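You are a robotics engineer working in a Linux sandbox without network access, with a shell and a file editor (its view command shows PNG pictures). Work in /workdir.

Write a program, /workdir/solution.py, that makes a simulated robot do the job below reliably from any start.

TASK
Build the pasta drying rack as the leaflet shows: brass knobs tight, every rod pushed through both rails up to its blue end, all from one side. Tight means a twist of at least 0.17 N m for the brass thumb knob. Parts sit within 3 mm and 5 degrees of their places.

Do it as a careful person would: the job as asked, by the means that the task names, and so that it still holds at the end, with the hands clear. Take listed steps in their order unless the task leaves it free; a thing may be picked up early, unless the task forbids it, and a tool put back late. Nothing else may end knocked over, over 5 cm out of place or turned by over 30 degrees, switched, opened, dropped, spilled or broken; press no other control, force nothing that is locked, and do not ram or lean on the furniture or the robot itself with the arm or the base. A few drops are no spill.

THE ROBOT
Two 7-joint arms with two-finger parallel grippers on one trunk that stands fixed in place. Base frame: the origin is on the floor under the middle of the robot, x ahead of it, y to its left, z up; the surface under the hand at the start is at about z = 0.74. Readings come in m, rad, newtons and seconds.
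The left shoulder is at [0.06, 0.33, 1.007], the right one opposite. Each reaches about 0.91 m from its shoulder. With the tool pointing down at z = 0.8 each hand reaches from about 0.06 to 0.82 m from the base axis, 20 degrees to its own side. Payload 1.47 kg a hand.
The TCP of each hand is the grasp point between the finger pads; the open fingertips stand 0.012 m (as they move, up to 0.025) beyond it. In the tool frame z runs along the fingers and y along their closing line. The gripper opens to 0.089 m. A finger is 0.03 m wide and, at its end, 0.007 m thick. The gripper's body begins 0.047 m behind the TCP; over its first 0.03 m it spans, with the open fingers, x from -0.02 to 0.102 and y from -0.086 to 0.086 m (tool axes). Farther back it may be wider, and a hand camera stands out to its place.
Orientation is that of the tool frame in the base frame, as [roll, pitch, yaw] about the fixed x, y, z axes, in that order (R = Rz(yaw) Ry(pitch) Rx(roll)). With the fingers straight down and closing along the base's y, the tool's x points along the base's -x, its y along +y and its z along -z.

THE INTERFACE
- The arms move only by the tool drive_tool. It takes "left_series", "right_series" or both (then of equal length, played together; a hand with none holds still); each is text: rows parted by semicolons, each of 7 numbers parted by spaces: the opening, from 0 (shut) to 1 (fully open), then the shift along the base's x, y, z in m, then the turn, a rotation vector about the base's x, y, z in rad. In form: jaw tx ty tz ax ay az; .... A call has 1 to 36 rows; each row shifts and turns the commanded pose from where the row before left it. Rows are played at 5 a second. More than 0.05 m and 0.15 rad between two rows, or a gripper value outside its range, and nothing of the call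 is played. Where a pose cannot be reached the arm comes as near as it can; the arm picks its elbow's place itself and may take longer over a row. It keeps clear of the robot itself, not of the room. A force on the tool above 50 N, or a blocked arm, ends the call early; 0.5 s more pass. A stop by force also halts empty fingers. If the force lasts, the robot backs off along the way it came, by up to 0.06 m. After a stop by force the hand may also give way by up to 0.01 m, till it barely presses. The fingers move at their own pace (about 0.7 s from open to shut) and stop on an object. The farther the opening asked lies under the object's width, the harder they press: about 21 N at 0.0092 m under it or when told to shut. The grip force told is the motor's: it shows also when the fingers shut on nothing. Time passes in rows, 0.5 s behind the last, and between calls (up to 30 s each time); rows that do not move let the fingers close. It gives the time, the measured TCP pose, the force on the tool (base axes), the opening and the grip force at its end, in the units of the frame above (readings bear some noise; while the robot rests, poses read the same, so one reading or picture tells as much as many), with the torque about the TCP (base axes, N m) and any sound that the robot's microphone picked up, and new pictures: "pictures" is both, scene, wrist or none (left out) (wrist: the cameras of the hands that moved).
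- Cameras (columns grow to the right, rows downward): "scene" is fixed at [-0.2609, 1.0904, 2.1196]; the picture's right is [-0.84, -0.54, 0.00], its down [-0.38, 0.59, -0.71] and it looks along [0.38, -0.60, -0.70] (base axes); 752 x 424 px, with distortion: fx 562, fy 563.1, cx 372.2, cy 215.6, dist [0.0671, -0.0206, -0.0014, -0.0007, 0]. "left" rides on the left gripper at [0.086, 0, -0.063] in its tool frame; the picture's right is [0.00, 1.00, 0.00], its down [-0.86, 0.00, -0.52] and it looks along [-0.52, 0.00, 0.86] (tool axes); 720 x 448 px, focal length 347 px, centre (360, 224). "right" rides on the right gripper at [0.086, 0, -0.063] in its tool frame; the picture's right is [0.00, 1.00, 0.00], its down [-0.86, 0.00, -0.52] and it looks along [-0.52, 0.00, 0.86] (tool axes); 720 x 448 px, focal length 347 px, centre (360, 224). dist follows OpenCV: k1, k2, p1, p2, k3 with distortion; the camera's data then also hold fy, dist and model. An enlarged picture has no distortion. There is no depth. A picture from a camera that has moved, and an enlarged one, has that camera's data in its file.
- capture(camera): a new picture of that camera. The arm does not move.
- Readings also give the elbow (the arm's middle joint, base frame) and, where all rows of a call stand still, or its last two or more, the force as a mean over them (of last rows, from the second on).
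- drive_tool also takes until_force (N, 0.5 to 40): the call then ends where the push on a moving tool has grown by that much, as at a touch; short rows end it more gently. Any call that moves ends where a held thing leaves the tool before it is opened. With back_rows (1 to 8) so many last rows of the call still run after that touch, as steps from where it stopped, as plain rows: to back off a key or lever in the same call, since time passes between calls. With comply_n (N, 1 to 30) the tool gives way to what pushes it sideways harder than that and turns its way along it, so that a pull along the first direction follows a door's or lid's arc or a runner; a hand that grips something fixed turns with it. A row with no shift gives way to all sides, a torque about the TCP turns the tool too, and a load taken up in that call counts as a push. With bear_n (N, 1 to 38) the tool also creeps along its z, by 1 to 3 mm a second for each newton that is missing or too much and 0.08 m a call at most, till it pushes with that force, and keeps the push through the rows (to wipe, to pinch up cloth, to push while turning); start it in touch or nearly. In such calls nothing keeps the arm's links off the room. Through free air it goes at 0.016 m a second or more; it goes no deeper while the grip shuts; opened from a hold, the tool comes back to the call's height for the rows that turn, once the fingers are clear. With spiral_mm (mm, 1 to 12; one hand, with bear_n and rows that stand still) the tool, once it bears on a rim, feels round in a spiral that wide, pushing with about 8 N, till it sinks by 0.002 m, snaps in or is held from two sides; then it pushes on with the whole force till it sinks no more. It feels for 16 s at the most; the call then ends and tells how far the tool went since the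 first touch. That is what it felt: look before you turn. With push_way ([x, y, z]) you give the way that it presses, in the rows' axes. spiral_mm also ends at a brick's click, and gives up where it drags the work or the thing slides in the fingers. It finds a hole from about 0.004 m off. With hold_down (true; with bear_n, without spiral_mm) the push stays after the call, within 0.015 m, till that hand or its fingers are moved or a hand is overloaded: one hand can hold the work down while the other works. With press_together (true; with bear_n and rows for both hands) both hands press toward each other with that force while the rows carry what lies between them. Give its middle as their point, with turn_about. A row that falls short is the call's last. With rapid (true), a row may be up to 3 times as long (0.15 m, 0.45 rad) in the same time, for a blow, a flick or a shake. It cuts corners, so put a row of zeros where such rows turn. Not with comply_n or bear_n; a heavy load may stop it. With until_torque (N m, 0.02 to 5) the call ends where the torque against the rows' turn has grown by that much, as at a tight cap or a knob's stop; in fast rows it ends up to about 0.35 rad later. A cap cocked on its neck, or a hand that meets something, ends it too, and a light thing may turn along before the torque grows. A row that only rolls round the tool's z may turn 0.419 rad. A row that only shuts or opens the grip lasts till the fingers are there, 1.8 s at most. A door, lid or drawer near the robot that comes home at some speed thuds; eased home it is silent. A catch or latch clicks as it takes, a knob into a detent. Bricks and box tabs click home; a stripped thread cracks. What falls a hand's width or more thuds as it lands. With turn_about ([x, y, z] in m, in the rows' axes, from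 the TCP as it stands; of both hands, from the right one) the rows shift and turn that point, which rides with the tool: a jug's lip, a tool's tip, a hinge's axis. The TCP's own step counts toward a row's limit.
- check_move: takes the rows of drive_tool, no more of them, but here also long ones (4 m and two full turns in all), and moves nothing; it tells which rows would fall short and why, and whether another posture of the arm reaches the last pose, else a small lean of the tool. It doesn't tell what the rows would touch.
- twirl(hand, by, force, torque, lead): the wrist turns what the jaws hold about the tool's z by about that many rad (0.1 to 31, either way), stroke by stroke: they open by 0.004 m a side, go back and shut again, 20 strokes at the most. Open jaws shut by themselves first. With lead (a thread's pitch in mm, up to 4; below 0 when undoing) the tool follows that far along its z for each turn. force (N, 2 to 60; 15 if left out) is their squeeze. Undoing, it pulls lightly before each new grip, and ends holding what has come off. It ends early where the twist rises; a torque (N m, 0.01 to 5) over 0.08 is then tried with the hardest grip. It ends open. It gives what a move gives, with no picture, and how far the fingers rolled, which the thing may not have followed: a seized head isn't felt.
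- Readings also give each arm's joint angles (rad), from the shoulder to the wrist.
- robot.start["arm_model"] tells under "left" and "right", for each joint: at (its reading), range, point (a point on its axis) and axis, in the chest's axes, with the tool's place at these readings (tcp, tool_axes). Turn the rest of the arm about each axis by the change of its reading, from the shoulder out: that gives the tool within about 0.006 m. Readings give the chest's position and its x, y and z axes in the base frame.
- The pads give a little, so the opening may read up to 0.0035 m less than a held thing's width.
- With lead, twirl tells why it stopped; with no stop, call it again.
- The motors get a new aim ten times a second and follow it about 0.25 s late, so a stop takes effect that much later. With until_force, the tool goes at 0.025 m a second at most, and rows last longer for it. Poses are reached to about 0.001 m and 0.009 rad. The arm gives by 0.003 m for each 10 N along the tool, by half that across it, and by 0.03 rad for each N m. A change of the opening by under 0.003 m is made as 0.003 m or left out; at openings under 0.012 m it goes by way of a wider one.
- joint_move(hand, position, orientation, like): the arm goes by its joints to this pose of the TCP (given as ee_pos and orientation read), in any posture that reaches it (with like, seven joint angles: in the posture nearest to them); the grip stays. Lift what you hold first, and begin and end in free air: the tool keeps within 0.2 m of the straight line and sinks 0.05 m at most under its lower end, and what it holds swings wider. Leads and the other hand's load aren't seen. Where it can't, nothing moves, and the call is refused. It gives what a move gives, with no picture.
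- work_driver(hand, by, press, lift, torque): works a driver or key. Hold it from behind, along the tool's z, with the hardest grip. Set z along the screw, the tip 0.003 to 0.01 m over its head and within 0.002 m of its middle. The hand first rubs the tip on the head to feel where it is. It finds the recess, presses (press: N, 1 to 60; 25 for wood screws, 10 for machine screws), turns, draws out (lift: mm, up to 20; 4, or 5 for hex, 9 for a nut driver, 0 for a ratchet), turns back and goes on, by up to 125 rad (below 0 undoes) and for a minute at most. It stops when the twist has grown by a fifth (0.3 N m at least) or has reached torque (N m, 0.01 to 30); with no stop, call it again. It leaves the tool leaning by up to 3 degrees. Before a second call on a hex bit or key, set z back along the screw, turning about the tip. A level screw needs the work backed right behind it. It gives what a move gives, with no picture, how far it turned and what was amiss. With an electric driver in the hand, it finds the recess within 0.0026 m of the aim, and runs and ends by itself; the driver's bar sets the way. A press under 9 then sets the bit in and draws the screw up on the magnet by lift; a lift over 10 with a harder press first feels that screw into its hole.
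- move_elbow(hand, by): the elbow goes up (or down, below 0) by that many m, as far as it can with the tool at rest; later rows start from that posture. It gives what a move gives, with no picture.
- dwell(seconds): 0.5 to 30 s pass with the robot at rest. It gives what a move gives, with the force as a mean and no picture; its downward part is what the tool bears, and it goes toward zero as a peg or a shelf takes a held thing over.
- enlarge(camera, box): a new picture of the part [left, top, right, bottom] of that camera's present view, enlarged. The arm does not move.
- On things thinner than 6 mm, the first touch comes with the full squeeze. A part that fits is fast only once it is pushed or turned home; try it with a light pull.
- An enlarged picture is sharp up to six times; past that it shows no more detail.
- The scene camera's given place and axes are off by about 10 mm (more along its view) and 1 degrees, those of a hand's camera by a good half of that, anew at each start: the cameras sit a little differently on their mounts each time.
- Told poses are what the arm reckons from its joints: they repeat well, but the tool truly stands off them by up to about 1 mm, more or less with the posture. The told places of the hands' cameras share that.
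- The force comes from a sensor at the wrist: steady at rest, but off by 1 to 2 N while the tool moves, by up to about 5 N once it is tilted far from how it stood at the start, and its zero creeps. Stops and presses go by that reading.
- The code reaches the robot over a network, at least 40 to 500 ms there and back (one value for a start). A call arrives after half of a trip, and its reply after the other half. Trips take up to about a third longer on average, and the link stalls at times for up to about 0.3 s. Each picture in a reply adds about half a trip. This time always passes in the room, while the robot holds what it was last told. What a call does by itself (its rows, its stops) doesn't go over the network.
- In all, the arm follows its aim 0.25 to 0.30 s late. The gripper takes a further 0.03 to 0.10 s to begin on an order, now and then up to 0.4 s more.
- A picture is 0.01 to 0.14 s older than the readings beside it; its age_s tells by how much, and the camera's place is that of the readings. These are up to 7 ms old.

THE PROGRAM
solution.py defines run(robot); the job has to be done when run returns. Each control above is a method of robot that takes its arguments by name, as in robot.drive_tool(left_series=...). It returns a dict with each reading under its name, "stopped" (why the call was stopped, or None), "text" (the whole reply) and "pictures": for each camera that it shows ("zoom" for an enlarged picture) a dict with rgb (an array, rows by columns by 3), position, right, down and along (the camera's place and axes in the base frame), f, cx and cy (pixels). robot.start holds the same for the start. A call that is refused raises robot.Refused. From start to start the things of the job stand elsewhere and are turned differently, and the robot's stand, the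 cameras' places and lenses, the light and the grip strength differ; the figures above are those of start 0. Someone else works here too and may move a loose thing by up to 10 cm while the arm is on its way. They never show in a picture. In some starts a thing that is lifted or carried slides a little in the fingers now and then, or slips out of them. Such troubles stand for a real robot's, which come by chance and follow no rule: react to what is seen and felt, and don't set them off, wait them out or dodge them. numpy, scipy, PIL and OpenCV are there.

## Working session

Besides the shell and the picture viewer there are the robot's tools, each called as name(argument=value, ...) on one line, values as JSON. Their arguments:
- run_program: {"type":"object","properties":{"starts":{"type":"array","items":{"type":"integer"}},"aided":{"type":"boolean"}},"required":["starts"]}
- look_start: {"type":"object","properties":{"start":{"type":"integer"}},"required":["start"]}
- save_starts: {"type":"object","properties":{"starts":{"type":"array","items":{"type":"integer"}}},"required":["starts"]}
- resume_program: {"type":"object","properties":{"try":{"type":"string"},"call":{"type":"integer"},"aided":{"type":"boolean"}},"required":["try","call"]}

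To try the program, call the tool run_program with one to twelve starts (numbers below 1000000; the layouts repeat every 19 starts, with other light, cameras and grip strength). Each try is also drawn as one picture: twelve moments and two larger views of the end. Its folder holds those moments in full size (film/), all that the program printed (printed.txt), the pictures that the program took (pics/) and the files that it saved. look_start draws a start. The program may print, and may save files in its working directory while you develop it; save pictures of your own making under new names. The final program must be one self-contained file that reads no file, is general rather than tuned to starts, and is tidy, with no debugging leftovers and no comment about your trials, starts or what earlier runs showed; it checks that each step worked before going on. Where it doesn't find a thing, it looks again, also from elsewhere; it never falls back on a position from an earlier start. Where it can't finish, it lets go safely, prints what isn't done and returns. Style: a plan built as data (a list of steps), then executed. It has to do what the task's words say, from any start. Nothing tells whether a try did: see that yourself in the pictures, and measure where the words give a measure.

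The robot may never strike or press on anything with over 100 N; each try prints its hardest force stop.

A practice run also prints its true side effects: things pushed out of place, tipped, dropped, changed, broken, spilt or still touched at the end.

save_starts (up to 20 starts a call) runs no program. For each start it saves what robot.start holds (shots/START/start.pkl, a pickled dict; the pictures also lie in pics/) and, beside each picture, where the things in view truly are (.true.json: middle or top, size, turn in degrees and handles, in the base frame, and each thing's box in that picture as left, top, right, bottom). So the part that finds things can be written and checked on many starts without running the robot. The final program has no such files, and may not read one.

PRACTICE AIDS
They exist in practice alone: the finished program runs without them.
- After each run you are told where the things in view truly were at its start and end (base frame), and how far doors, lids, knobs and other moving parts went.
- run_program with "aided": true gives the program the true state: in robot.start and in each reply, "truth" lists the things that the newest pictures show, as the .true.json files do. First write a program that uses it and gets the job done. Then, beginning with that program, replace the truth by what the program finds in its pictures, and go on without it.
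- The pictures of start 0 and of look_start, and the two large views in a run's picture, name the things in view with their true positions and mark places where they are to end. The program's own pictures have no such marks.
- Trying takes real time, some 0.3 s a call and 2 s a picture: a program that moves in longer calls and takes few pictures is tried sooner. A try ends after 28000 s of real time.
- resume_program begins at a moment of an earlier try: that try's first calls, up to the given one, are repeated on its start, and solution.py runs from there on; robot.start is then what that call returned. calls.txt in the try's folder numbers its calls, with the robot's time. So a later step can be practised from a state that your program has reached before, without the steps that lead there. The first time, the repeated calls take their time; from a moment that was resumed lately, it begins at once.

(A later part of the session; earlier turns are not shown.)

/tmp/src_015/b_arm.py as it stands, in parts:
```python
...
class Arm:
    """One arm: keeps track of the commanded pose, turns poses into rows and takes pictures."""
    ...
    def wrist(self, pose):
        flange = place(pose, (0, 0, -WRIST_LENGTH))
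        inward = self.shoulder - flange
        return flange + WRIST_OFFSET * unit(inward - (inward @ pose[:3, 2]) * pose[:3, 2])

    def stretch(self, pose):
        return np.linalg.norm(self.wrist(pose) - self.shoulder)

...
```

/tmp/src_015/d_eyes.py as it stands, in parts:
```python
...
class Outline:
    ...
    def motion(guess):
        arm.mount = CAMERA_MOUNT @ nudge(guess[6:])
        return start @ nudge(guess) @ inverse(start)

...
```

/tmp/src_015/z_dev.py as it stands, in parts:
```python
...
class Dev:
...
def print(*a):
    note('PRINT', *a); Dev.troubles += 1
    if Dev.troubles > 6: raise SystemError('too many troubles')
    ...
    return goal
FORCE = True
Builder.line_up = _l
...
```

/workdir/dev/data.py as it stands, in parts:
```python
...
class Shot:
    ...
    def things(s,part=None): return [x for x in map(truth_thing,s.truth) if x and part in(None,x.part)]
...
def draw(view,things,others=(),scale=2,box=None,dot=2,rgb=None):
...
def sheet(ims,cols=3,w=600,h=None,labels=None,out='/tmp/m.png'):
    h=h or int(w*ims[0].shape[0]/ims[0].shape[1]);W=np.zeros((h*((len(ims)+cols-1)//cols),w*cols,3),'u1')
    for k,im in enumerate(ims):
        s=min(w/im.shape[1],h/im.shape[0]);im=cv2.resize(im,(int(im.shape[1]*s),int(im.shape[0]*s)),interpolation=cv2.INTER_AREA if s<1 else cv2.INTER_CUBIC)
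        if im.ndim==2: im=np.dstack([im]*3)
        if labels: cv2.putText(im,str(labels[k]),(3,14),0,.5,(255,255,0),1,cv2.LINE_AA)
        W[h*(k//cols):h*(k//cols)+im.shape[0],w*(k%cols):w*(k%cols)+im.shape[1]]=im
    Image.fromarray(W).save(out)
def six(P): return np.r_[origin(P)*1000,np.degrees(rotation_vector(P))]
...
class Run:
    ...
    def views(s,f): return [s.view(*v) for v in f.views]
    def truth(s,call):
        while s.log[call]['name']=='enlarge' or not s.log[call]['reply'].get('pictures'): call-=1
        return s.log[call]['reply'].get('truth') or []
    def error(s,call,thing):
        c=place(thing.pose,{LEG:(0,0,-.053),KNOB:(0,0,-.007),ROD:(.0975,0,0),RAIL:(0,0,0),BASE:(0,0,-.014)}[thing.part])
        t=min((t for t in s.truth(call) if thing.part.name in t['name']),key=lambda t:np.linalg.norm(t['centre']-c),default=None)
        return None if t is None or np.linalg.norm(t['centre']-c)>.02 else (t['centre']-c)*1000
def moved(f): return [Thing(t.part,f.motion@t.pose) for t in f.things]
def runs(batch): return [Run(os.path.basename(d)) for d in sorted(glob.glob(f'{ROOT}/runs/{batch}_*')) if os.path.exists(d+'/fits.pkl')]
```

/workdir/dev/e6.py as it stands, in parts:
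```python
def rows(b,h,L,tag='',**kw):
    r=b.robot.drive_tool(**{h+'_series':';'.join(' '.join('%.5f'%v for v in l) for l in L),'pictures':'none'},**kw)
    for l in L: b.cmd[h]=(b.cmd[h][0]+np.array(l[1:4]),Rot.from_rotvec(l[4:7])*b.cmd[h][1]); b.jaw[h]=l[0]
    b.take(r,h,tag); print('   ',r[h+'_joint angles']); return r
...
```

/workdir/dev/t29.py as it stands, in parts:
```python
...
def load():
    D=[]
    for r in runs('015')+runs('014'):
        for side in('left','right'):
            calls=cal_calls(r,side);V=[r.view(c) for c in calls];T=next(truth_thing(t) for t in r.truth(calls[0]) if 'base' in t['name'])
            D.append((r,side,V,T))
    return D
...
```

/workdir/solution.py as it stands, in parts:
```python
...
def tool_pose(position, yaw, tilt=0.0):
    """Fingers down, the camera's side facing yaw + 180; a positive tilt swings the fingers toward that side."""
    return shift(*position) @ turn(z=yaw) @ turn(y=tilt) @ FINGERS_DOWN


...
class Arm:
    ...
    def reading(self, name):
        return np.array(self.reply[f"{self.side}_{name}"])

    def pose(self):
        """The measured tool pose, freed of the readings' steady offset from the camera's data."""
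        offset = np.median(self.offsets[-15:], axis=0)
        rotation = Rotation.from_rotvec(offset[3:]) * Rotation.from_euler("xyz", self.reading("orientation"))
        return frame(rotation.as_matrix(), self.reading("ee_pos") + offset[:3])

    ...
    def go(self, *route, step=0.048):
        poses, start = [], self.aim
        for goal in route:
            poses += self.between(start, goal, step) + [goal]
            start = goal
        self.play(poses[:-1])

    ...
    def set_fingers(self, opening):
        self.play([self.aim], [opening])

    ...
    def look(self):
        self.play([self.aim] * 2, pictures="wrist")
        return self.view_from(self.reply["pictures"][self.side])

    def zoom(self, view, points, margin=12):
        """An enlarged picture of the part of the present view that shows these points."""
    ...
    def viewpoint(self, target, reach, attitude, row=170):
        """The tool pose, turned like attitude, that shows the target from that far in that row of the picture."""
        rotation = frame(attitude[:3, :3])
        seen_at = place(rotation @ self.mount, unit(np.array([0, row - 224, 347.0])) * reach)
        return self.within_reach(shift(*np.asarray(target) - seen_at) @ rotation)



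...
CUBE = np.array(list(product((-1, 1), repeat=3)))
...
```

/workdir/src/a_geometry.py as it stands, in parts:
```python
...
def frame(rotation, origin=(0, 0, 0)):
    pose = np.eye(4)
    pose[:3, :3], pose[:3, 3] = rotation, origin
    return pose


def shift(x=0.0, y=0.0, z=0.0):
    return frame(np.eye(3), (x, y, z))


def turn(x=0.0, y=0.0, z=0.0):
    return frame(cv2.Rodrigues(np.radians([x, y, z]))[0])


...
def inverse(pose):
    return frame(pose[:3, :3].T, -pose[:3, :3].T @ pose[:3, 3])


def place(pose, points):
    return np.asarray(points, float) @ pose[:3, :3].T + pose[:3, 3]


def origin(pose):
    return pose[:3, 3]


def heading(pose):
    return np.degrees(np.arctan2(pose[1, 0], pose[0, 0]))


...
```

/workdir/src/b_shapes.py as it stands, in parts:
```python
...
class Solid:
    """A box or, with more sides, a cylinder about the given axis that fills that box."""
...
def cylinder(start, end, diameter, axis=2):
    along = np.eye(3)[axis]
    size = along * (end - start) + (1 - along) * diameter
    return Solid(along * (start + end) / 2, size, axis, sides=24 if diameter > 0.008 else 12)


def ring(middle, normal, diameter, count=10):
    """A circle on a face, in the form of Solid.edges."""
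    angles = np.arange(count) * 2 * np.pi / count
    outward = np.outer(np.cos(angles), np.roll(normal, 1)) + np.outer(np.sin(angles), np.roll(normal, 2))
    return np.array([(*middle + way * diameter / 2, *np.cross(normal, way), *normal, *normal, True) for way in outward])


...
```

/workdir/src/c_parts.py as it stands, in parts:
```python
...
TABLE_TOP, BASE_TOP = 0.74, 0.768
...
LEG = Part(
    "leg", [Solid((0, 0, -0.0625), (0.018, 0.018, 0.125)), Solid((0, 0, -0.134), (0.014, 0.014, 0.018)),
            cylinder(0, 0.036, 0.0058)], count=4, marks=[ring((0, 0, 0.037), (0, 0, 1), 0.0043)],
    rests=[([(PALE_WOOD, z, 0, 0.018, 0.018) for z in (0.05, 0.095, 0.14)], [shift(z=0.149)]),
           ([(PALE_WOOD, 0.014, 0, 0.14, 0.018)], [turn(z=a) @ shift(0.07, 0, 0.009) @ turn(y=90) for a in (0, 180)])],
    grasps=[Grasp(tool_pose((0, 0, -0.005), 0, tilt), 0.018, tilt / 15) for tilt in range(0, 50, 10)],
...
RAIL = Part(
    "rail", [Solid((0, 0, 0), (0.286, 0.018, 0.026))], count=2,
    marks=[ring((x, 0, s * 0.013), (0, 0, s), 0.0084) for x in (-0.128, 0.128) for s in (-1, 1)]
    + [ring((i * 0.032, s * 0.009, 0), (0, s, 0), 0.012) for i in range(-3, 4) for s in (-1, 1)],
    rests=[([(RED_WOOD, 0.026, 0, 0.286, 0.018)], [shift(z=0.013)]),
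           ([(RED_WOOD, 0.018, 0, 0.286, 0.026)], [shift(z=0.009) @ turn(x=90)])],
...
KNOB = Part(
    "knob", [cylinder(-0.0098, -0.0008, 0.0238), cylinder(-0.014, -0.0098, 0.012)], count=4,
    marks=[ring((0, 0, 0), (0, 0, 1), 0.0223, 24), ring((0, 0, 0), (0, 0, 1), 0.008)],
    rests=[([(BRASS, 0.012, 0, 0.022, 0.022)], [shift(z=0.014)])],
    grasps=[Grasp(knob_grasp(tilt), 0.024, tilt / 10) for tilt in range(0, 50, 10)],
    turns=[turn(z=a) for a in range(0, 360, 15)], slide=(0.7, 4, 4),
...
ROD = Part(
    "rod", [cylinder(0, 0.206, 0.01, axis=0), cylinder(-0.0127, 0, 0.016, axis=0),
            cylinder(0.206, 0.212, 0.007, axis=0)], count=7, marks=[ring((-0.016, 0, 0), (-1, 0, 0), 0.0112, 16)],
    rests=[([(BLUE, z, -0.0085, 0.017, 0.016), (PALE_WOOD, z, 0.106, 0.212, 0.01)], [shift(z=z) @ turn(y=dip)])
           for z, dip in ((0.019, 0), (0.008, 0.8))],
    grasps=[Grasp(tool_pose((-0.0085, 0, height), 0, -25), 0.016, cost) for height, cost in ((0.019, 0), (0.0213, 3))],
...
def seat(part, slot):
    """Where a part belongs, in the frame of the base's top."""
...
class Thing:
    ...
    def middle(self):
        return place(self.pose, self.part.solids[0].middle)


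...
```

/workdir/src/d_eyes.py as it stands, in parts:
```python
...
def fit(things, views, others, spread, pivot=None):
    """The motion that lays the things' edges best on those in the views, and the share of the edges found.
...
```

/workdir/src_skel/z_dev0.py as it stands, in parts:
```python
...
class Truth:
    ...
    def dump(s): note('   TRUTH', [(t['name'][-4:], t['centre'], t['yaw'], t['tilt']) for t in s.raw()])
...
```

```bash
cd /workdir && cat > dev/t32.py <<'E'
from data import *
import pickle,sys
M=pickle.load(open('/tmp/mounts.pkl','rb'));A={}
def legs(r,call): return [np.array(t['centre']) for t in r.truth(call) if 'leg' in t['name'] and abs(t['centre'][2]-.84)<.002]
for r in runs('015'):
    fs=r.fits;rows=[];r.arms['left'].mount=M[r.name,'left'];base=None
    for i,f in enumerate(fs):
        if f.who=='track_rack' and i and fs[i-1].who=='sight_load' and fs[i-1].part in(LEG,RAIL):
            g=fs[i-1];g0=fs[i-2] if fs[i-2].who=='sight_load' else g
            if len(rows)>7 or f.share<.8: continue
            V=r.views(g);m,s=fit(g0.things,V,g0.others,g0.spread,g0.pivot);free=six(inverse(g0.pivot)@m@g0.pivot)
            L=Thing(g.part,m@g.things[0].pose)
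            mb,sb=fit(f.things,V[:1],f.others,(3,3,1,.2,.2,1));B=mb@f.things[0].pose;B=shift(*origin(B)[:2],BASE_TOP)@turn(z=heading(B))
            nxt=next((h for h in fs[i:] if h.who=='measure'),None)
            if nxt is None: nxt=f
            T=legs(r,nxt.call);slot=eval(f.step.split(' ',2)[2])
            def rel(L,B):
                el=r.error(g.call,L)
                cs=[slot] if g.part is LEG else [(1,slot),(-1,slot)];e=[]
                for c in cs:
                    p=place(B@seat(LEG,c),(0,0,-.053));t=min(T,key=lambda t:np.linalg.norm(t-p));e.append((t-p)*1000)
                return None if el is None or np.abs(e).max()>10 else (el-np.mean(e,0))[:2]
            o,n=rel(moved(g)[0],moved(f)[0].pose),rel(L,B)
            if o is None or n is None: continue
            A.setdefault(g.part.name,[]).append(np.r_[o,n,free,six(inverse(g0.pivot)@g0.motion@g0.pivot)])
            rows.append(f"{g.part.name[0]}({o[0]:.1f},{o[1]:.1f}>{n[0]:.1f},{n[1]:.1f})")
    print(r.name[-2:],*rows)
for k,v in A.items():
    v=np.array(v);v=v[np.abs(v[:,6])<12];print(k,'rms old/new',np.sqrt((v[:,:4]**2).mean(0)).round(2),'free mean',v[:,4:10].mean(0).round(2),'sd',v[:,4:10].std(0).round(2),'old',v[:,10:].mean(0).round(2),v[:,10:].std(0).round(2))
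E
cd dev; time python3 t32.py
```

```text
40 l(-0.5,-0.7>-0.3,-0.4) l(-0.3,0.1>1.0,0.2) l(-0.6,0.4>-0.5,0.2) l(0.5,0.2>0.6,-1.0) r(1.0,-0.6>0.5,-0.1) r(0.1,-0.0>0.1,-0.1)
41 l(-0.4,0.5>2.1,0.6) l(0.0,0.2>0.5,0.2) l(0.1,0.3>0.0,-0.5) l(1.0,-0.9>0.5,-0.9) r(0.9,0.8>1.0,0.4)
42 l(-0.7,1.1>0.9,0.5) l(-0.0,0.3>0.8,-0.5) l(-1.1,1.3>0.2,0.6) l(-0.1,0.5>-0.4,-0.6) l(0.3,1.0>1.4,0.4) l(0.6,-0.3>1.0,-0.2) l(-0.1,0.1>0.2,0.2) r(1.2,-0.6>1.6,-0.9)
43 l(0.9,-0.3>1.8,-0.6) l(0.1,0.4>0.8,0.4) l(0.3,1.2>0.0,-0.8)
44 l(0.0,0.5>1.5,0.3) l(1.5,-0.0>1.2,-0.3) l(1.3,-0.4>1.6,-0.3) l(0.9,-0.4>0.5,0.0) l(0.8,-1.0>0.6,-1.1) l(0.3,-1.1>0.1,-1.3) r(0.7,1.6>1.3,0.9) r(-0.7,-0.3>-0.1,-0.0)
45 l(-1.5,0.2>0.7,0.3) l(0.8,0.1>0.8,0.3) l(0.4,0.4>0.7,0.5) l(0.5,0.8>1.3,0.9) l(0.1,-0.9>1.0,-0.9) r(0.5,-1.3>1.0,-0.8) r(0.2,-0.0>0.3,0.7)
46 l(-0.5,-0.7>-0.3,-0.5) l(-0.9,-0.0>-0.3,-0.1) l(0.4,-0.2>-0.1,-1.2) l(0.5,-0.2>0.7,-0.3) r(-1.5,0.2>-1.5,0.0) r(-0.4,1.1>-0.7,0.5)
47 l(0.2,1.1>0.2,-0.1) l(0.6,-0.6>1.3,-0.2) l(-0.1,-0.3>0.1,-1.3) l(0.1,-1.3>-0.0,-1.2) r(-0.0,0.0>-0.1,0.5) r(0.0,0.2>0.2,0.3)
48 l(-0.2,-0.1>2.2,-0.7) l(-1.2,0.2>-0.9,0.2) l(-0.2,-0.6>-0.1,-0.4) l(-0.6,-0.3>-0.6,-0.2) l(-0.2,-0.5>0.7,-0.6) r(0.9,-0.9>1.0,-0.8) r(1.5,-0.1>1.3,-0.0)
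49 l(0.4,0.6>1.4,1.3) l(0.6,0.5>1.9,0.4) l(0.8,-1.5>0.7,-1.9) l(0.1,0.4>0.2,0.5) r(1.0,-0.8>1.1,-0.4) r(-0.3,0.2>-0.1,0.4)
50 l(-0.4,0.6>1.2,0.3) l(-0.5,-0.5>0.6,-0.4) l(0.4,0.0>-0.0,0.2) l(0.2,-0.3>0.7,-0.2) r(0.2,-1.6>0.2,-0.9) r(-0.3,-0.7>-0.4,-0.5)
51 l(-0.3,-0.8>1.2,-0.4) l(0.2,-0.5>0.8,-0.2) l(-0.8,-0.4>-0.5,-1.1) l(0.1,-0.1>1.3,0.2) l(-0.8,-1.3>1.2,-0.7) r(0.6,-2.7>0.1,-0.3) r(2.5,-3.8>2.0,-1.0) r(2.5,-3.6>1.8,-0.8)
leg rms old/new [0.61 0.66 0.95 0.68] free mean [ 1.01 -0.01 -1.43  0.03  0.21  0.02] sd [0.76 0.26 1.25 0.17 0.44 0.13] old [ 1.14 -0.11 -1.45  0.05  0.21 -0.02] [0.65 0.46 1.33 0.2  0.41 0.16]
rail rms old/new [1.07 1.47 0.99 0.58] free mean [-0.    0.14 -0.58 -0.01 -0.12  0.03] sd [0.   0.48 0.66 0.03 0.66 0.09] old [-0.   -0.11 -0.76  0.01 -0.17 -0.1 ] [0.   0.47 0.92 0.03 0.61 0.28]
real	0m33.043s
user	0m34.498s
sys	0m1.805s
```

```bash
cd /workdir && cat > dev/t33.py <<'E'
from data import *
import pickle,sys
M=pickle.load(open('/tmp/mounts.pkl','rb'))
R=runs('015')
def trial(part,label):
    part.__dict__.pop('edges',None);A=[];E=[]
    for r in R:
        fs=r.fits;n=0
        for h in('left','right'): r.arms[h].mount=M[r.name,h]
        seen=set()
        for i,f in enumerate(fs):
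            if f.who=='sight_load' and f.part is part and f.spread[2]>1 and f.step not in seen and len(seen)<4:
                seen.add(f.step);m,s=fit(f.things,r.views(f),f.others,f.spread,f.pivot);d=six(inverse(f.pivot)@m@f.pivot)
                e=r.error(f.call,Thing(part,m@f.things[0].pose))
                if abs(d[2])<12: A.append(np.r_[d,s,np.nan if e is None else e[2]])
    A=np.array(A);print(label,len(A),'mean',np.nanmean(A,0).round(2),'sd',np.nanstd(A,0).round(2))
if __name__=='__main__':
  for w in(.018,.0177,.0175):
    LEG.solids[0]=Solid((0,0,-.0625),(w,w,.125));trial(LEG,f'leg {w}')
  for w in(.018,.0178):
    RAIL.solids[0]=Solid((0,0,0),(.286,w,.026));trial(RAIL,f'rail {w}')
  trial(KNOB,'knob');trial(ROD,'rod')
E
cd dev; time python3 t33.py
```

```text
leg 0.018 46 mean [ 1.11  0.01 -1.38  0.04  0.21  0.01  0.88  1.36] sd [0.69 0.08 1.23 0.17 0.46 0.12 0.03 1.24]
leg 0.0177 46 mean [-0.13  0.01  0.09  0.05 -0.14  0.    0.89 -0.11] sd [0.73 0.08 1.04 0.17 0.46 0.15 0.03 1.01]
leg 0.0175 46 mean [-0.91  0.01  0.95  0.05 -0.34  0.02  0.88 -0.98] sd [0.8  0.1  0.96 0.17 0.49 0.17 0.03 0.89]
rail 0.018 21 mean [-0.   -0.01 -0.56  0.   -0.17  0.03  0.99  0.66] sd [0.   0.1  0.67 0.01 0.61 0.08 0.   0.68]
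rail 0.0178 21 mean [-0.   -0.    0.23  0.   -0.16  0.03  0.99 -0.13] sd [0.   0.1  0.7  0.01 0.6  0.07 0.   0.62]
knob 35 mean [-0.43  0.01  0.51  0.01 -0.98  0.    0.93 -0.71] sd [0.9  0.06 0.99 0.06 0.76 0.   0.04 0.69]
rod 28 mean [-1.11 -0.01  1.4   0.01  0.32 -0.25  0.93 -0.82] sd [0.69 0.04 0.7  0.01 0.24 0.34 0.02 0.52]
real	0m52.512s
user	0m52.399s
sys	0m6.578s
```

```bash
cd /workdir && cat > dev/t34.py <<'E'
from t33 import *
for d,c in((.0101,.016),(.0101,.0162),(.0102,.0162)):
    ROD.solids[0]=cylinder(0,.206,d,axis=0);ROD.solids[1]=cylinder(-.0127,0,c,axis=0);trial(ROD,f'rod {d} {c}')
for d,t in((.024,.0223),(.024,.0225),(.0238,.0226)):
    KNOB.solids[0]=cylinder(-.0098,-.0008,d);KNOB.marks[0]=ring((0,0,0),(0,0,1),t,24);trial(KNOB,f'knob {d} {t}')
E
cd dev; time python3 t34.py
```

```text
rod 0.0101 0.016 28 mean [-0.76 -0.    1.25 -0.    0.32 -0.26  0.93 -0.68] sd [0.7  0.04 0.7  0.01 0.24 0.34 0.02 0.53]
rod 0.0101 0.0162 28 mean [-0.4  -0.    1.14  0.    0.29 -0.26  0.93 -0.61] sd [0.7  0.05 0.71 0.01 0.24 0.34 0.02 0.53]
rod 0.0102 0.0162 28 mean [-0.05 -0.    0.99 -0.01  0.29 -0.26  0.93 -0.48] sd [0.69 0.05 0.7  0.01 0.24 0.34 0.02 0.53]
knob 0.024 0.0223 35 mean [-0.19  0.    0.12  0.01 -1.14  0.    0.93 -0.33] sd [0.88 0.07 0.89 0.05 0.66 0.   0.04 0.61]
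knob 0.024 0.0225 35 mean [-0.07 -0.    0.01  0.01 -0.75  0.    0.94 -0.18] sd [0.89 0.06 0.91 0.06 0.86 0.   0.04 0.62]
knob 0.0238 0.0226 35 mean [-0.27  0.    0.36  0.   -0.34  0.    0.94 -0.51] sd [0.89 0.07 0.98 0.06 1.01 0.01 0.04 0.67]
real	0m43.838s
user	0m44.736s
sys	0m4.496s
```

```bash
cd /workdir && cat > dev/t35.py <<'E'
from data import *
from scipy.spatial.transform import Rotation as Ro
rows=[]
for d in sorted(glob.glob('/workdir/runs/01[45]*')):
    log=pickle.load(open(d+'/log.pkl','rb'))
    for l in log[1:]:
        r=l['reply']
        if 'left_ee_pos' not in r: continue
        for h,s in(('left',1),('right',-1)):
            if l['name']=='drive_tool' and h+'_series' in l['kw']:
                a=Arm.__new__(Arm);a.shoulder=np.array([.06,.33*s,r['chest position'][2]]);P=frame(Ro.from_euler('xyz',r[h+'_orientation']).as_matrix(),r[h+'_ee_pos'])
                rows.append((a.stretch(P),r[h+'_joint angles'][3],'out of reach' in r['text'],d[-2:],l['tag'],a.wrist(P).round(2),r[h+'_joint angles']))
rows.sort(key=lambda x:x[0])
for x in rows[:8]+rows[8:400:40]: print(round(x[0],3),*x[1:])
print('fails');[print(round(x[0],3),*x[1:]) for x in rows if x[2]]
J=np.array([x[-1] for x in rows]);print(J.min(0),J.max(0))
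E
cd dev; python3 t35.py
```

```text
0.098 3.164 False 47 mount knob (1, -1) [0.15 0.31 1.04] [0.946, -1.557, -1.211, 3.164, -1.574, 1.225, 0.852]
0.098 3.163 True 47 mount knob (1, -1) [0.15 0.28 1.03] [1.157, -1.417, -1.143, 3.163, -1.642, 1.255, 1.34]
0.098 3.164 True 47 mount knob (1, -1) [0.15 0.31 1.04] [0.944, -1.557, -1.21, 3.164, -1.573, 1.227, 0.852]
0.099 3.161 True 47 mount knob (1, -1) [0.15 0.28 1.03] [1.164, -1.415, -1.152, 3.161, -1.651, 1.253, 1.34]
0.099 3.163 False 47 mount knob (1, -1) [0.15 0.28 1.03] [1.162, -1.415, -1.152, 3.163, -1.653, 1.253, 1.339]
0.099 3.161 False 47 mount knob (1, -1) [0.15 0.28 1.03] [1.157, -1.415, -1.147, 3.161, -1.646, 1.253, 1.339]
0.099 3.163 False 47 mount knob (1, -1) [0.15 0.3  1.05] [1.066, -1.805, -1.155, 3.163, -1.569, 1.524, 0.969]
0.099 3.163 True 47 mount knob (1, -1) [0.15 0.3  1.05] [1.066, -1.806, -1.155, 3.163, -1.569, 1.525, 0.969]
0.1 3.157 False 47 mount knob (1, -1) [0.12 0.28 1.07] [1.499, -2.0, -0.953, 3.157, -1.491, 1.922, 1.344]
0.184 2.941 False 50 mount rod -2 [ 0.22 -0.31  1.1 ] [0.023, -0.761, 0.298, 2.941, 0.771, 0.611, 1.525]
0.202 2.908 False 46 mount knob (1, -1) [0.25 0.32 0.95] [-0.546, 0.241, 0.703, 2.908, 0.433, -0.525, -0.337]
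0.221 2.864 False 34 mount knob (-1, 1) [0.23 0.27 1.13] [0.278, -0.689, 0.091, 2.864, 0.175, 0.442, -0.175]
0.23 2.833 False 34 mount knob (-1, 1) [0.21 0.28 1.17] [0.264, -0.84, 0.086, 2.833, 0.155, 0.632, -0.166]
0.242 2.705 False 50 mount rod -2 [ 0.28 -0.26  1.09] [0.106, -0.374, 0.368, 2.705, 1.065, 0.424, 1.326]
0.248 2.665 False 34 mount rod -1 [ 0.28 -0.34  1.12] [2.222, 0.77, -2.257, 2.665, 1.197, 1.121, 0.874]
0.254 2.751 False 42 mount leg (1, -1) [0.28 0.38 1.13] [0.026, -0.48, -0.218, 2.751, -0.045, 0.351, -0.138]
0.26 2.62 False 34 mount rod -1 [ 0.3  -0.33  1.11] [2.194, 0.709, -2.18, 2.62, 1.234, 1.059, 0.887]
0.265 2.613 False 50 mount rod -1 [ 0.31 -0.28  1.08] [0.101, -0.255, 0.264, 2.613, 1.136, 0.463, 1.112]
fails
0.098 3.163 True 47 mount knob (1, -1) [0.15 0.28 1.03] [1.157, -1.417, -1.143, 3.163, -1.642, 1.255, 1.34]
0.098 3.164 True 47 mount knob (1, -1) [0.15 0.31 1.04] [0.944, -1.557, -1.21, 3.164, -1.573, 1.227, 0.852]
0.099 3.161 True 47 mount knob (1, -1) [0.15 0.28 1.03] [1.164, -1.415, -1.152, 3.161, -1.651, 1.253, 1.34]
0.099 3.163 True 47 mount knob (1, -1) [0.15 0.3  1.05] [1.066, -1.806, -1.155, 3.163, -1.569, 1.525, 0.969]
0.1 3.159 True 47 mount knob (1, -1) [0.14 0.28 1.04] [1.262, -1.625, -1.117, 3.159, -1.595, 1.489, 1.323]
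0.101 3.157 True 47 mount knob (1, -1) [0.14 0.27 1.03] [1.056, -1.121, -0.873, 3.157, -1.461, 0.927, 1.379]
0.616 0.953 True 34 mount rod -1 [0.54 0.6  1.28] [-3.06, -1.004, 1.597, 0.953, 1.524, 1.983, -1.759]
[-3.06  -2.    -2.758  0.396 -2.283 -0.525 -2.827] [2.93  1.293 2.566 3.164 1.73  2.281 2.482]
```

```bash
cd /workdir && grep -n "knob" runs/015_start40/out.txt | cut -c1-150 | grep -v TRUTH | sed -n 8,50p; cat > dev/t36.py <<'E'
from data import *
ims=[];lab=[]
for n,steps in(('015_start45',('(-1, -1)','(-1, 1)')),('015_start40',('(1, 1)','(-1, -1)')),('015_start48',('(-1, 1)',)),('014_start21',('(1, -1)',))):
    r=Run(n)
    for st in steps:
        for who in('inspect','sight_load','measure'):
            f=[f for f in r.fits if f.who==who and f.part is KNOB and f.step=='mount knob '+st][-1]
            v=r.views(f)[0];t=moved(f)[0];ims.append(draw(v,[],scale=4,box=t.middle()+.018*cube,rgb=v.rgb));lab.append(f'{n[-2:]} {st} {who}')
sheet(ims,6,300,300,lab)
E
cd dev; python3 t36.py
```

```text
90:   c161 measure knob 0.74 [ 0.3  0.2  3.8  0.  -0.  -0. ] true [-1.9  0.2 -3.9] tilt 0
91:   press knob 4.1 -> 1.0
95:   c168 measure knob 0.87 [-0.   1.   1.3 -0.1 -0.1  0. ] true [ 0.  -1.2 -1.1] tilt 0
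97:   press knob -2.9 -> -3.9
98:=== mount knob (1, 1) t 505.9 call 192
100:   c195 inspect knob 0.81 [ 0.1 -0.2  0.  -0.  -0.1 -0.3] true -
104:   c202 measure knob 0.00 LOW [ 0. -0.  0.  0.  0.  0.] true -
105:   c202 measure knob 0.00 LOW [ 0. -0.  0.  0.  0.  0.] true -
108:   c205 measure knob 0.26 LOW [ 0.4 -0.5 -3.2 -0.  -0.  -0. ] true -
109:   c205 measure knob 0.26 LOW [ 0.4 -0.5 -3.1 -0.  -0.  -0. ] true -
112:   c207 measure knob 0.30 LOW [-0.5  0.1  3.1  0.1 -0.   0. ] true -
113:   c207 measure knob 0.30 LOW [-0.5  0.1  3.6  0.  -0.   0. ] true -
114:PRINT Trouble in mount: the knob is not in its place
120:   find knob 3 of 3 2s [[0.581, 0.388, 0.749], [0.818, 0.173, 0.749], [0.807, 0.309, 0.749]]
122:   c229 inspect knob 0.74 [-0.4  0.5  0.   0.  -0.   0.2] true [-1.6  0.2 -0. ] tilt 0
123:   c235 sight_load knob 0.89 [-0.2 -0.   0.1 -0.  -0.8 -0. ] true [-1.3  0.2 -0.4] tilt 0
124:   c235 sight_load knob 0.88 [-0.2 -0.   0.  -0.  -0.9 -0. ] true [-1.3  0.2 -0.3] tilt 0
127:   push knob -5 home [-0.4  0.2  0.3 -0.1 -0.1  0. ] touch [-0.5 -0.1  0.3]
130:   c240 measure knob 0.70 [ 0.8 -0.8  1.   0.  -0.1 -0. ] true [-1.6  0.4 -1.1] tilt 0
134:   c242 measure knob 0.79 [-0.2  0.3  1.   0.1  0.   0. ] true [-1.  -0.1 -0.8] tilt 0
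136:   press knob -2.9 -> -4.6
137:=== mount knob (-1, -1) t 720.5 call 266
139:   c268 inspect knob 0.73 [-3.1  1.9 -0.  -0.   0.1 -0.3] true -
140:   c274 sight_load knob 0.85 [ 1.6  0.  -2.6 -0.1 -0.2  0. ] true -
143:   push knob -5 home [-0.2  0.1 -5.4 -0.2  0.1 -0. ] free [-0.3  0.2 -0.4]
146:   c279 measure knob 0.86 [ 0.7  0.  -3.   0.1  0.1  0. ] true -
150:   c281 measure knob 0.82 [-0.6  0.8 -8.9 -0.   0.1 -0. ] true -
153:   press knob -2.9 -> -4.6
154:PRINT Trouble in tighten: the knob is not tight on the rail
160:   find knob 1 of 1 3s [[0.818, 0.174, 0.749]]
163:   c314 measure knob 0.79 [-0.6  0.3 -4.7 -0.   0.  -0. ] true -
164:   press knob -2.9 -> -4.8
165:PRINT Trouble in tighten: the knob is not tight on the rail
171:   find knob 1 of 1 4s [[0.818, 0.174, 0.749]]
174:   c348 measure knob 0.87 [-0.2  0.6 -4.3  0.   0.1 -0. ] true -
175:   press knob -2.9 -> -4.8
176:PRINT Trouble in tighten: the knob is not tight on the rail
182:   find knob 1 of 1 3s [[0.818, 0.174, 0.749]]Traceback (most recent call last):
  File "/workdir/dev/t36.py", line 7, in <module>
    f=[f for f in r.fits if f.who==who and f.part is KNOB and f.step=='mount knob '+st][-1]
      ~~~~~~~~~~~~~~~~~~~~~~~~~~~~~~~~~~~~~~~~~~~~~~~~~~~~~~~~~~~~~~~~~~~~~~~~~~~~~~~~~^^^^
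IndexError: list index out of range
```

View /tmp/m.png

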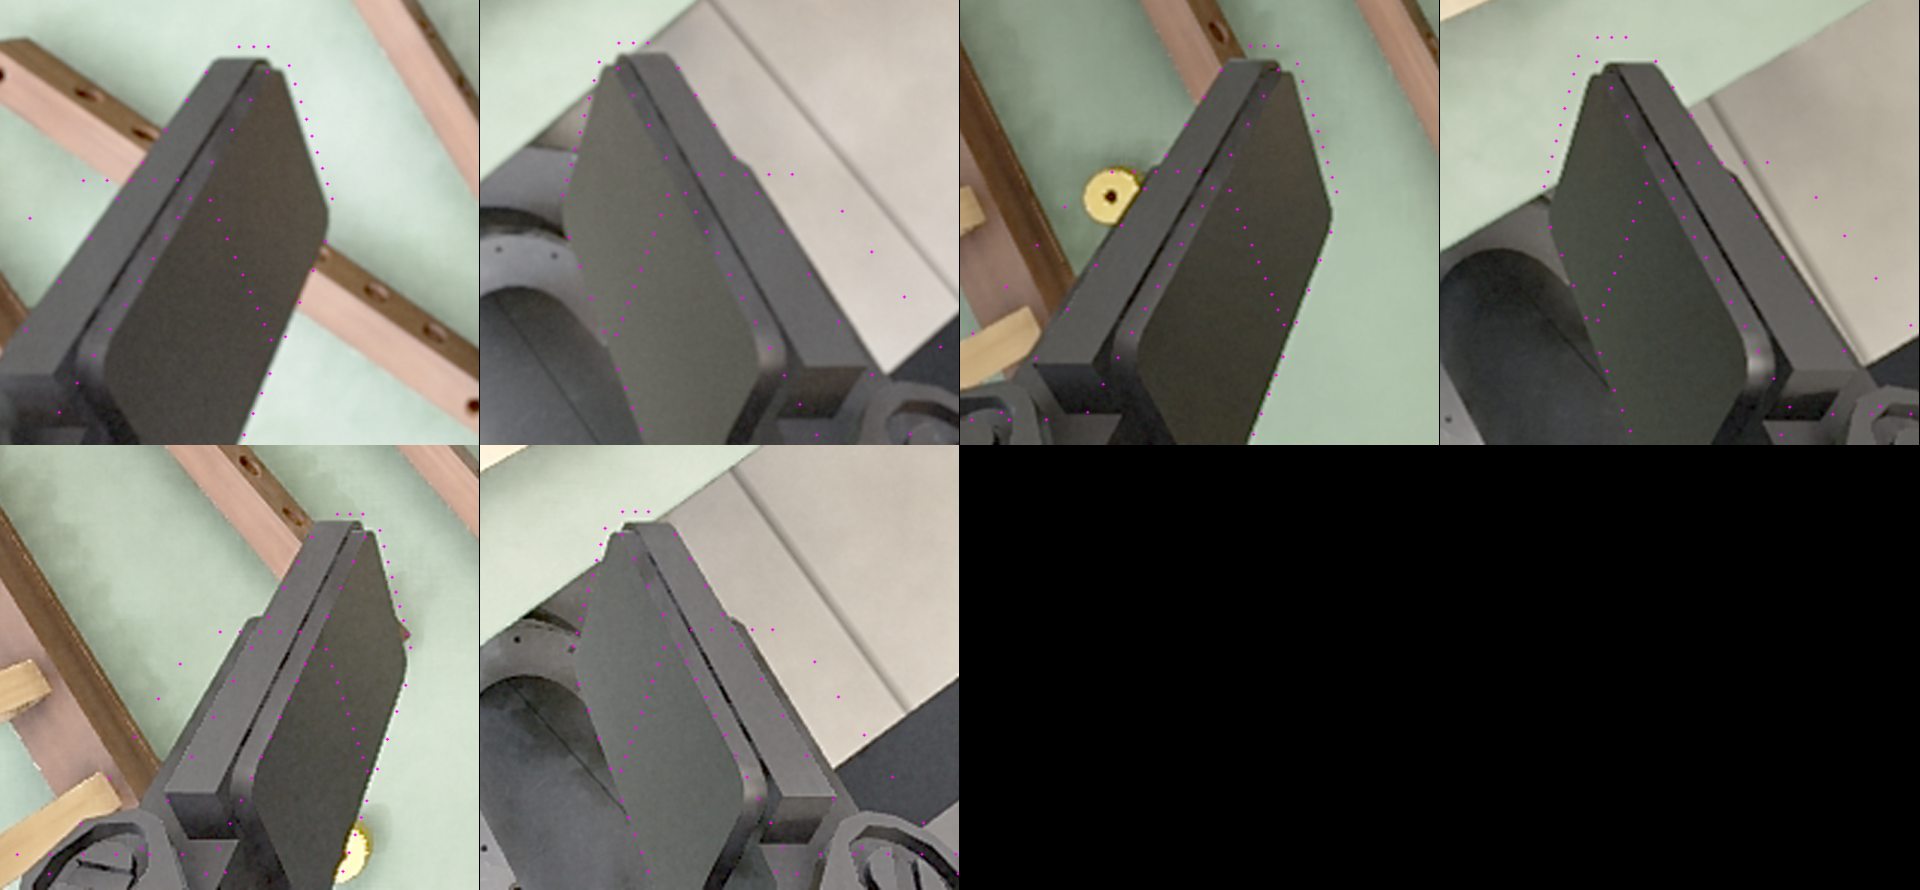

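```bash
cd /workdir/dev && sed -i "s/,('014_start21',('(1, -1)',))//" t36.py && python3 t36.py
```

```text
(no output)
```

View /tmp/m.png

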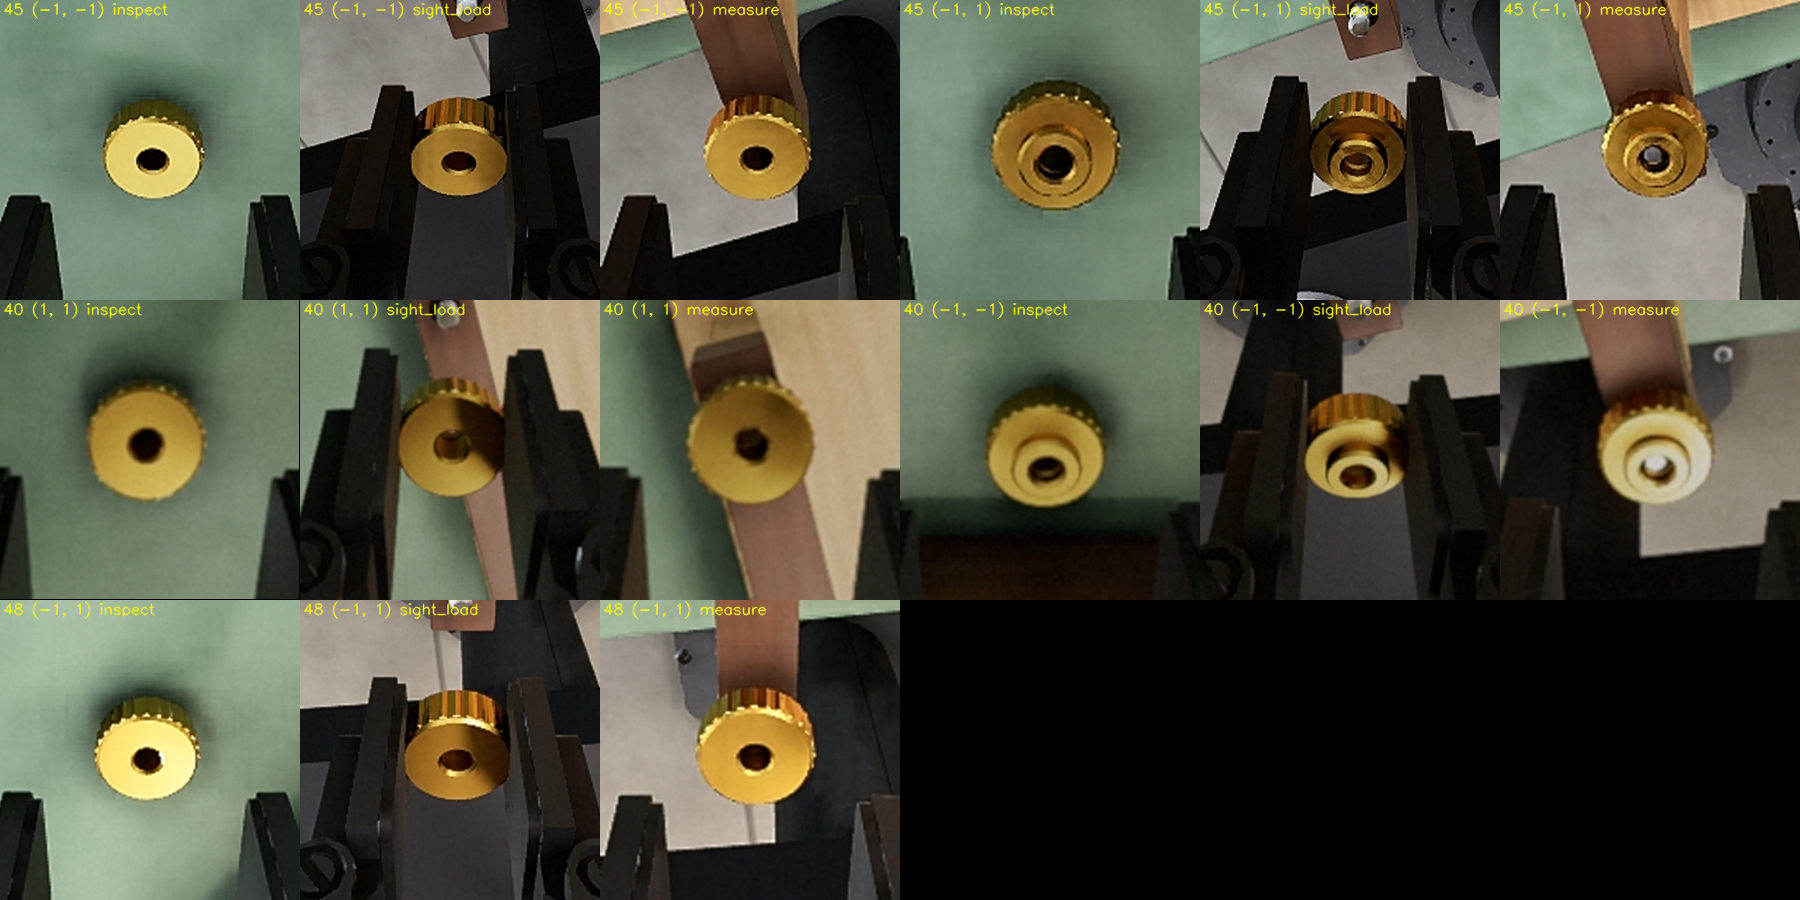

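```bash
cd /workdir && python3 - <<'E'
p='src/c_parts.py';s=open(p).read()
s=s.replace("Solid((0, 0, -0.0625), (0.018, 0.018, 0.125))","Solid((0, 0, -0.0625), (0.0177, 0.0177, 0.125))")
s=s.replace("(0.286, 0.018, 0.026))], count","(0.286, 0.01785, 0.026))], count")
s=s.replace("-0.0008, 0.0238)","-0.0008, 0.024)").replace("0.0223, 24","0.0226, 24")
s=s.replace("cylinder(0, 0.206, 0.01, axis=0), cylinder(-0.0127, 0, 0.016, axis=0)","cylinder(0, 0.206, 0.0102, axis=0), cylinder(-0.0127, 0, 0.0162, axis=0)")
open(p,'w').write(s)
E
sed -i 's/^FORCE = True/FORCE = False/' src/z_dev.py; ./build.sh; cat >> solution.py <<'E'
def hand_pics(b):
    L,R=b.arms['left'],b.arms['right'];out=[]
    L.go(tool_pose((.45,.10,.95),180))
    R.go(R.viewpoint(np.array((.45,.10,1.04)),.33,tool_pose((0,0,0),90,-59),row=200))
    for yaw,ops in((180,(.032,)),(270,(.0889,.038,.027,0)),(135,(.032,))):
        L.go(tool_pose((.45,.10,.95),yaw))
        for o in ops:
            L.set_fingers(o);L.look();v=R.look();z=R.zoom(v,place(L.pose(),(0,0,-.02))+.06*CUBE*(1,.2,1))
            out.append((Dev.robot.calls,L.pose(),float(L.reading('finger_gap')),R.mount,L.wrist(L.pose())))
    pickle.dump(out,open('hand.pkl','wb'))
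PLAN=[PLAN[0],PLAN[1],PLAN[3],('pics',hand_pics)]
E
```

```text
1370 ../solution.py
```

run_program(starts=[49], aided=true)

```text
start 49: the program ran to its end; ended at 73 s after 43 calls; force stops 0; side effects: none; picture: runs/016_start49/film.png
truly, at the start (base frame, m): pasta rack base middle [0.604, -0.03, 0.754], turned -97.0 degrees; rack leg middle [0.558, 0.395, 0.836], turned -90.0 degrees; rack leg middle [0.618, 0.395, 0.836], turned -90.0 degrees; rack leg middle [0.678, 0.395, 0.836], turned -90.0 degrees; rack leg middle [0.738, 0.395, 0.836], turned -90.0 degrees; rack rail middle [0.563, 0.146, 0.753], turned -91.0 degrees; rack rail middle [0.599, 0.228, 0.753], turned -77.0 degrees; drying rod middle [0.494, -0.287, 0.759], turned 180.0 degrees; drying rod middle [0.536, -0.287, 0.759], turned 180.0 degrees; drying rod middle [0.576, -0.287, 0.759], turned 0.0 degrees; drying rod middle [0.62, -0.287, 0.759], turned 180.0 degrees; drying rod middle [0.66, -0.287, 0.759], turned 0.0 degrees; drying rod middle [0.704, -0.287, 0.759], turned 180.0 degrees; drying rod middle [0.746, -0.287, 0.759], turned 180.0 degrees; brass thumb knob middle [0.59, 0.343, 0.747], turned 80.0 degrees; brass thumb knob middle [0.781, 0.33, 0.747], turned 103.0 degrees
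truly, at the end (base frame, m): pasta rack base middle [0.604, -0.03, 0.754], turned -97.0 degrees; rack leg middle [0.558, 0.395, 0.836], turned -90.0 degrees; rack leg middle [0.618, 0.395, 0.836], turned -90.0 degrees; rack leg middle [0.678, 0.395, 0.836], turned -90.0 degrees; rack leg middle [0.738, 0.395, 0.836], turned -90.0 degrees; rack rail middle [0.563, 0.146, 0.753], turned -91.0 degrees; rack rail middle [0.599, 0.228, 0.753], turned -77.0 degrees; drying rod middle [0.494, -0.287, 0.759], turned 180.0 degrees; drying rod middle [0.536, -0.287, 0.759], turned 180.0 degrees; drying rod middle [0.576, -0.287, 0.759], turned 0.0 degrees; drying rod middle [0.62, -0.287, 0.759], turned 180.0 degrees; drying rod middle [0.66, -0.287, 0.759], turned 0.0 degrees; drying rod middle [0.704, -0.287, 0.759], turned 180.0 degrees; drying rod middle [0.746, -0.287, 0.759], turned 180.0 degrees; brass thumb knob middle [0.59, 0.343, 0.747], turned 80.0 degrees; brass thumb knob middle [0.781, 0.33, 0.747], turned 103.0 degrees
```

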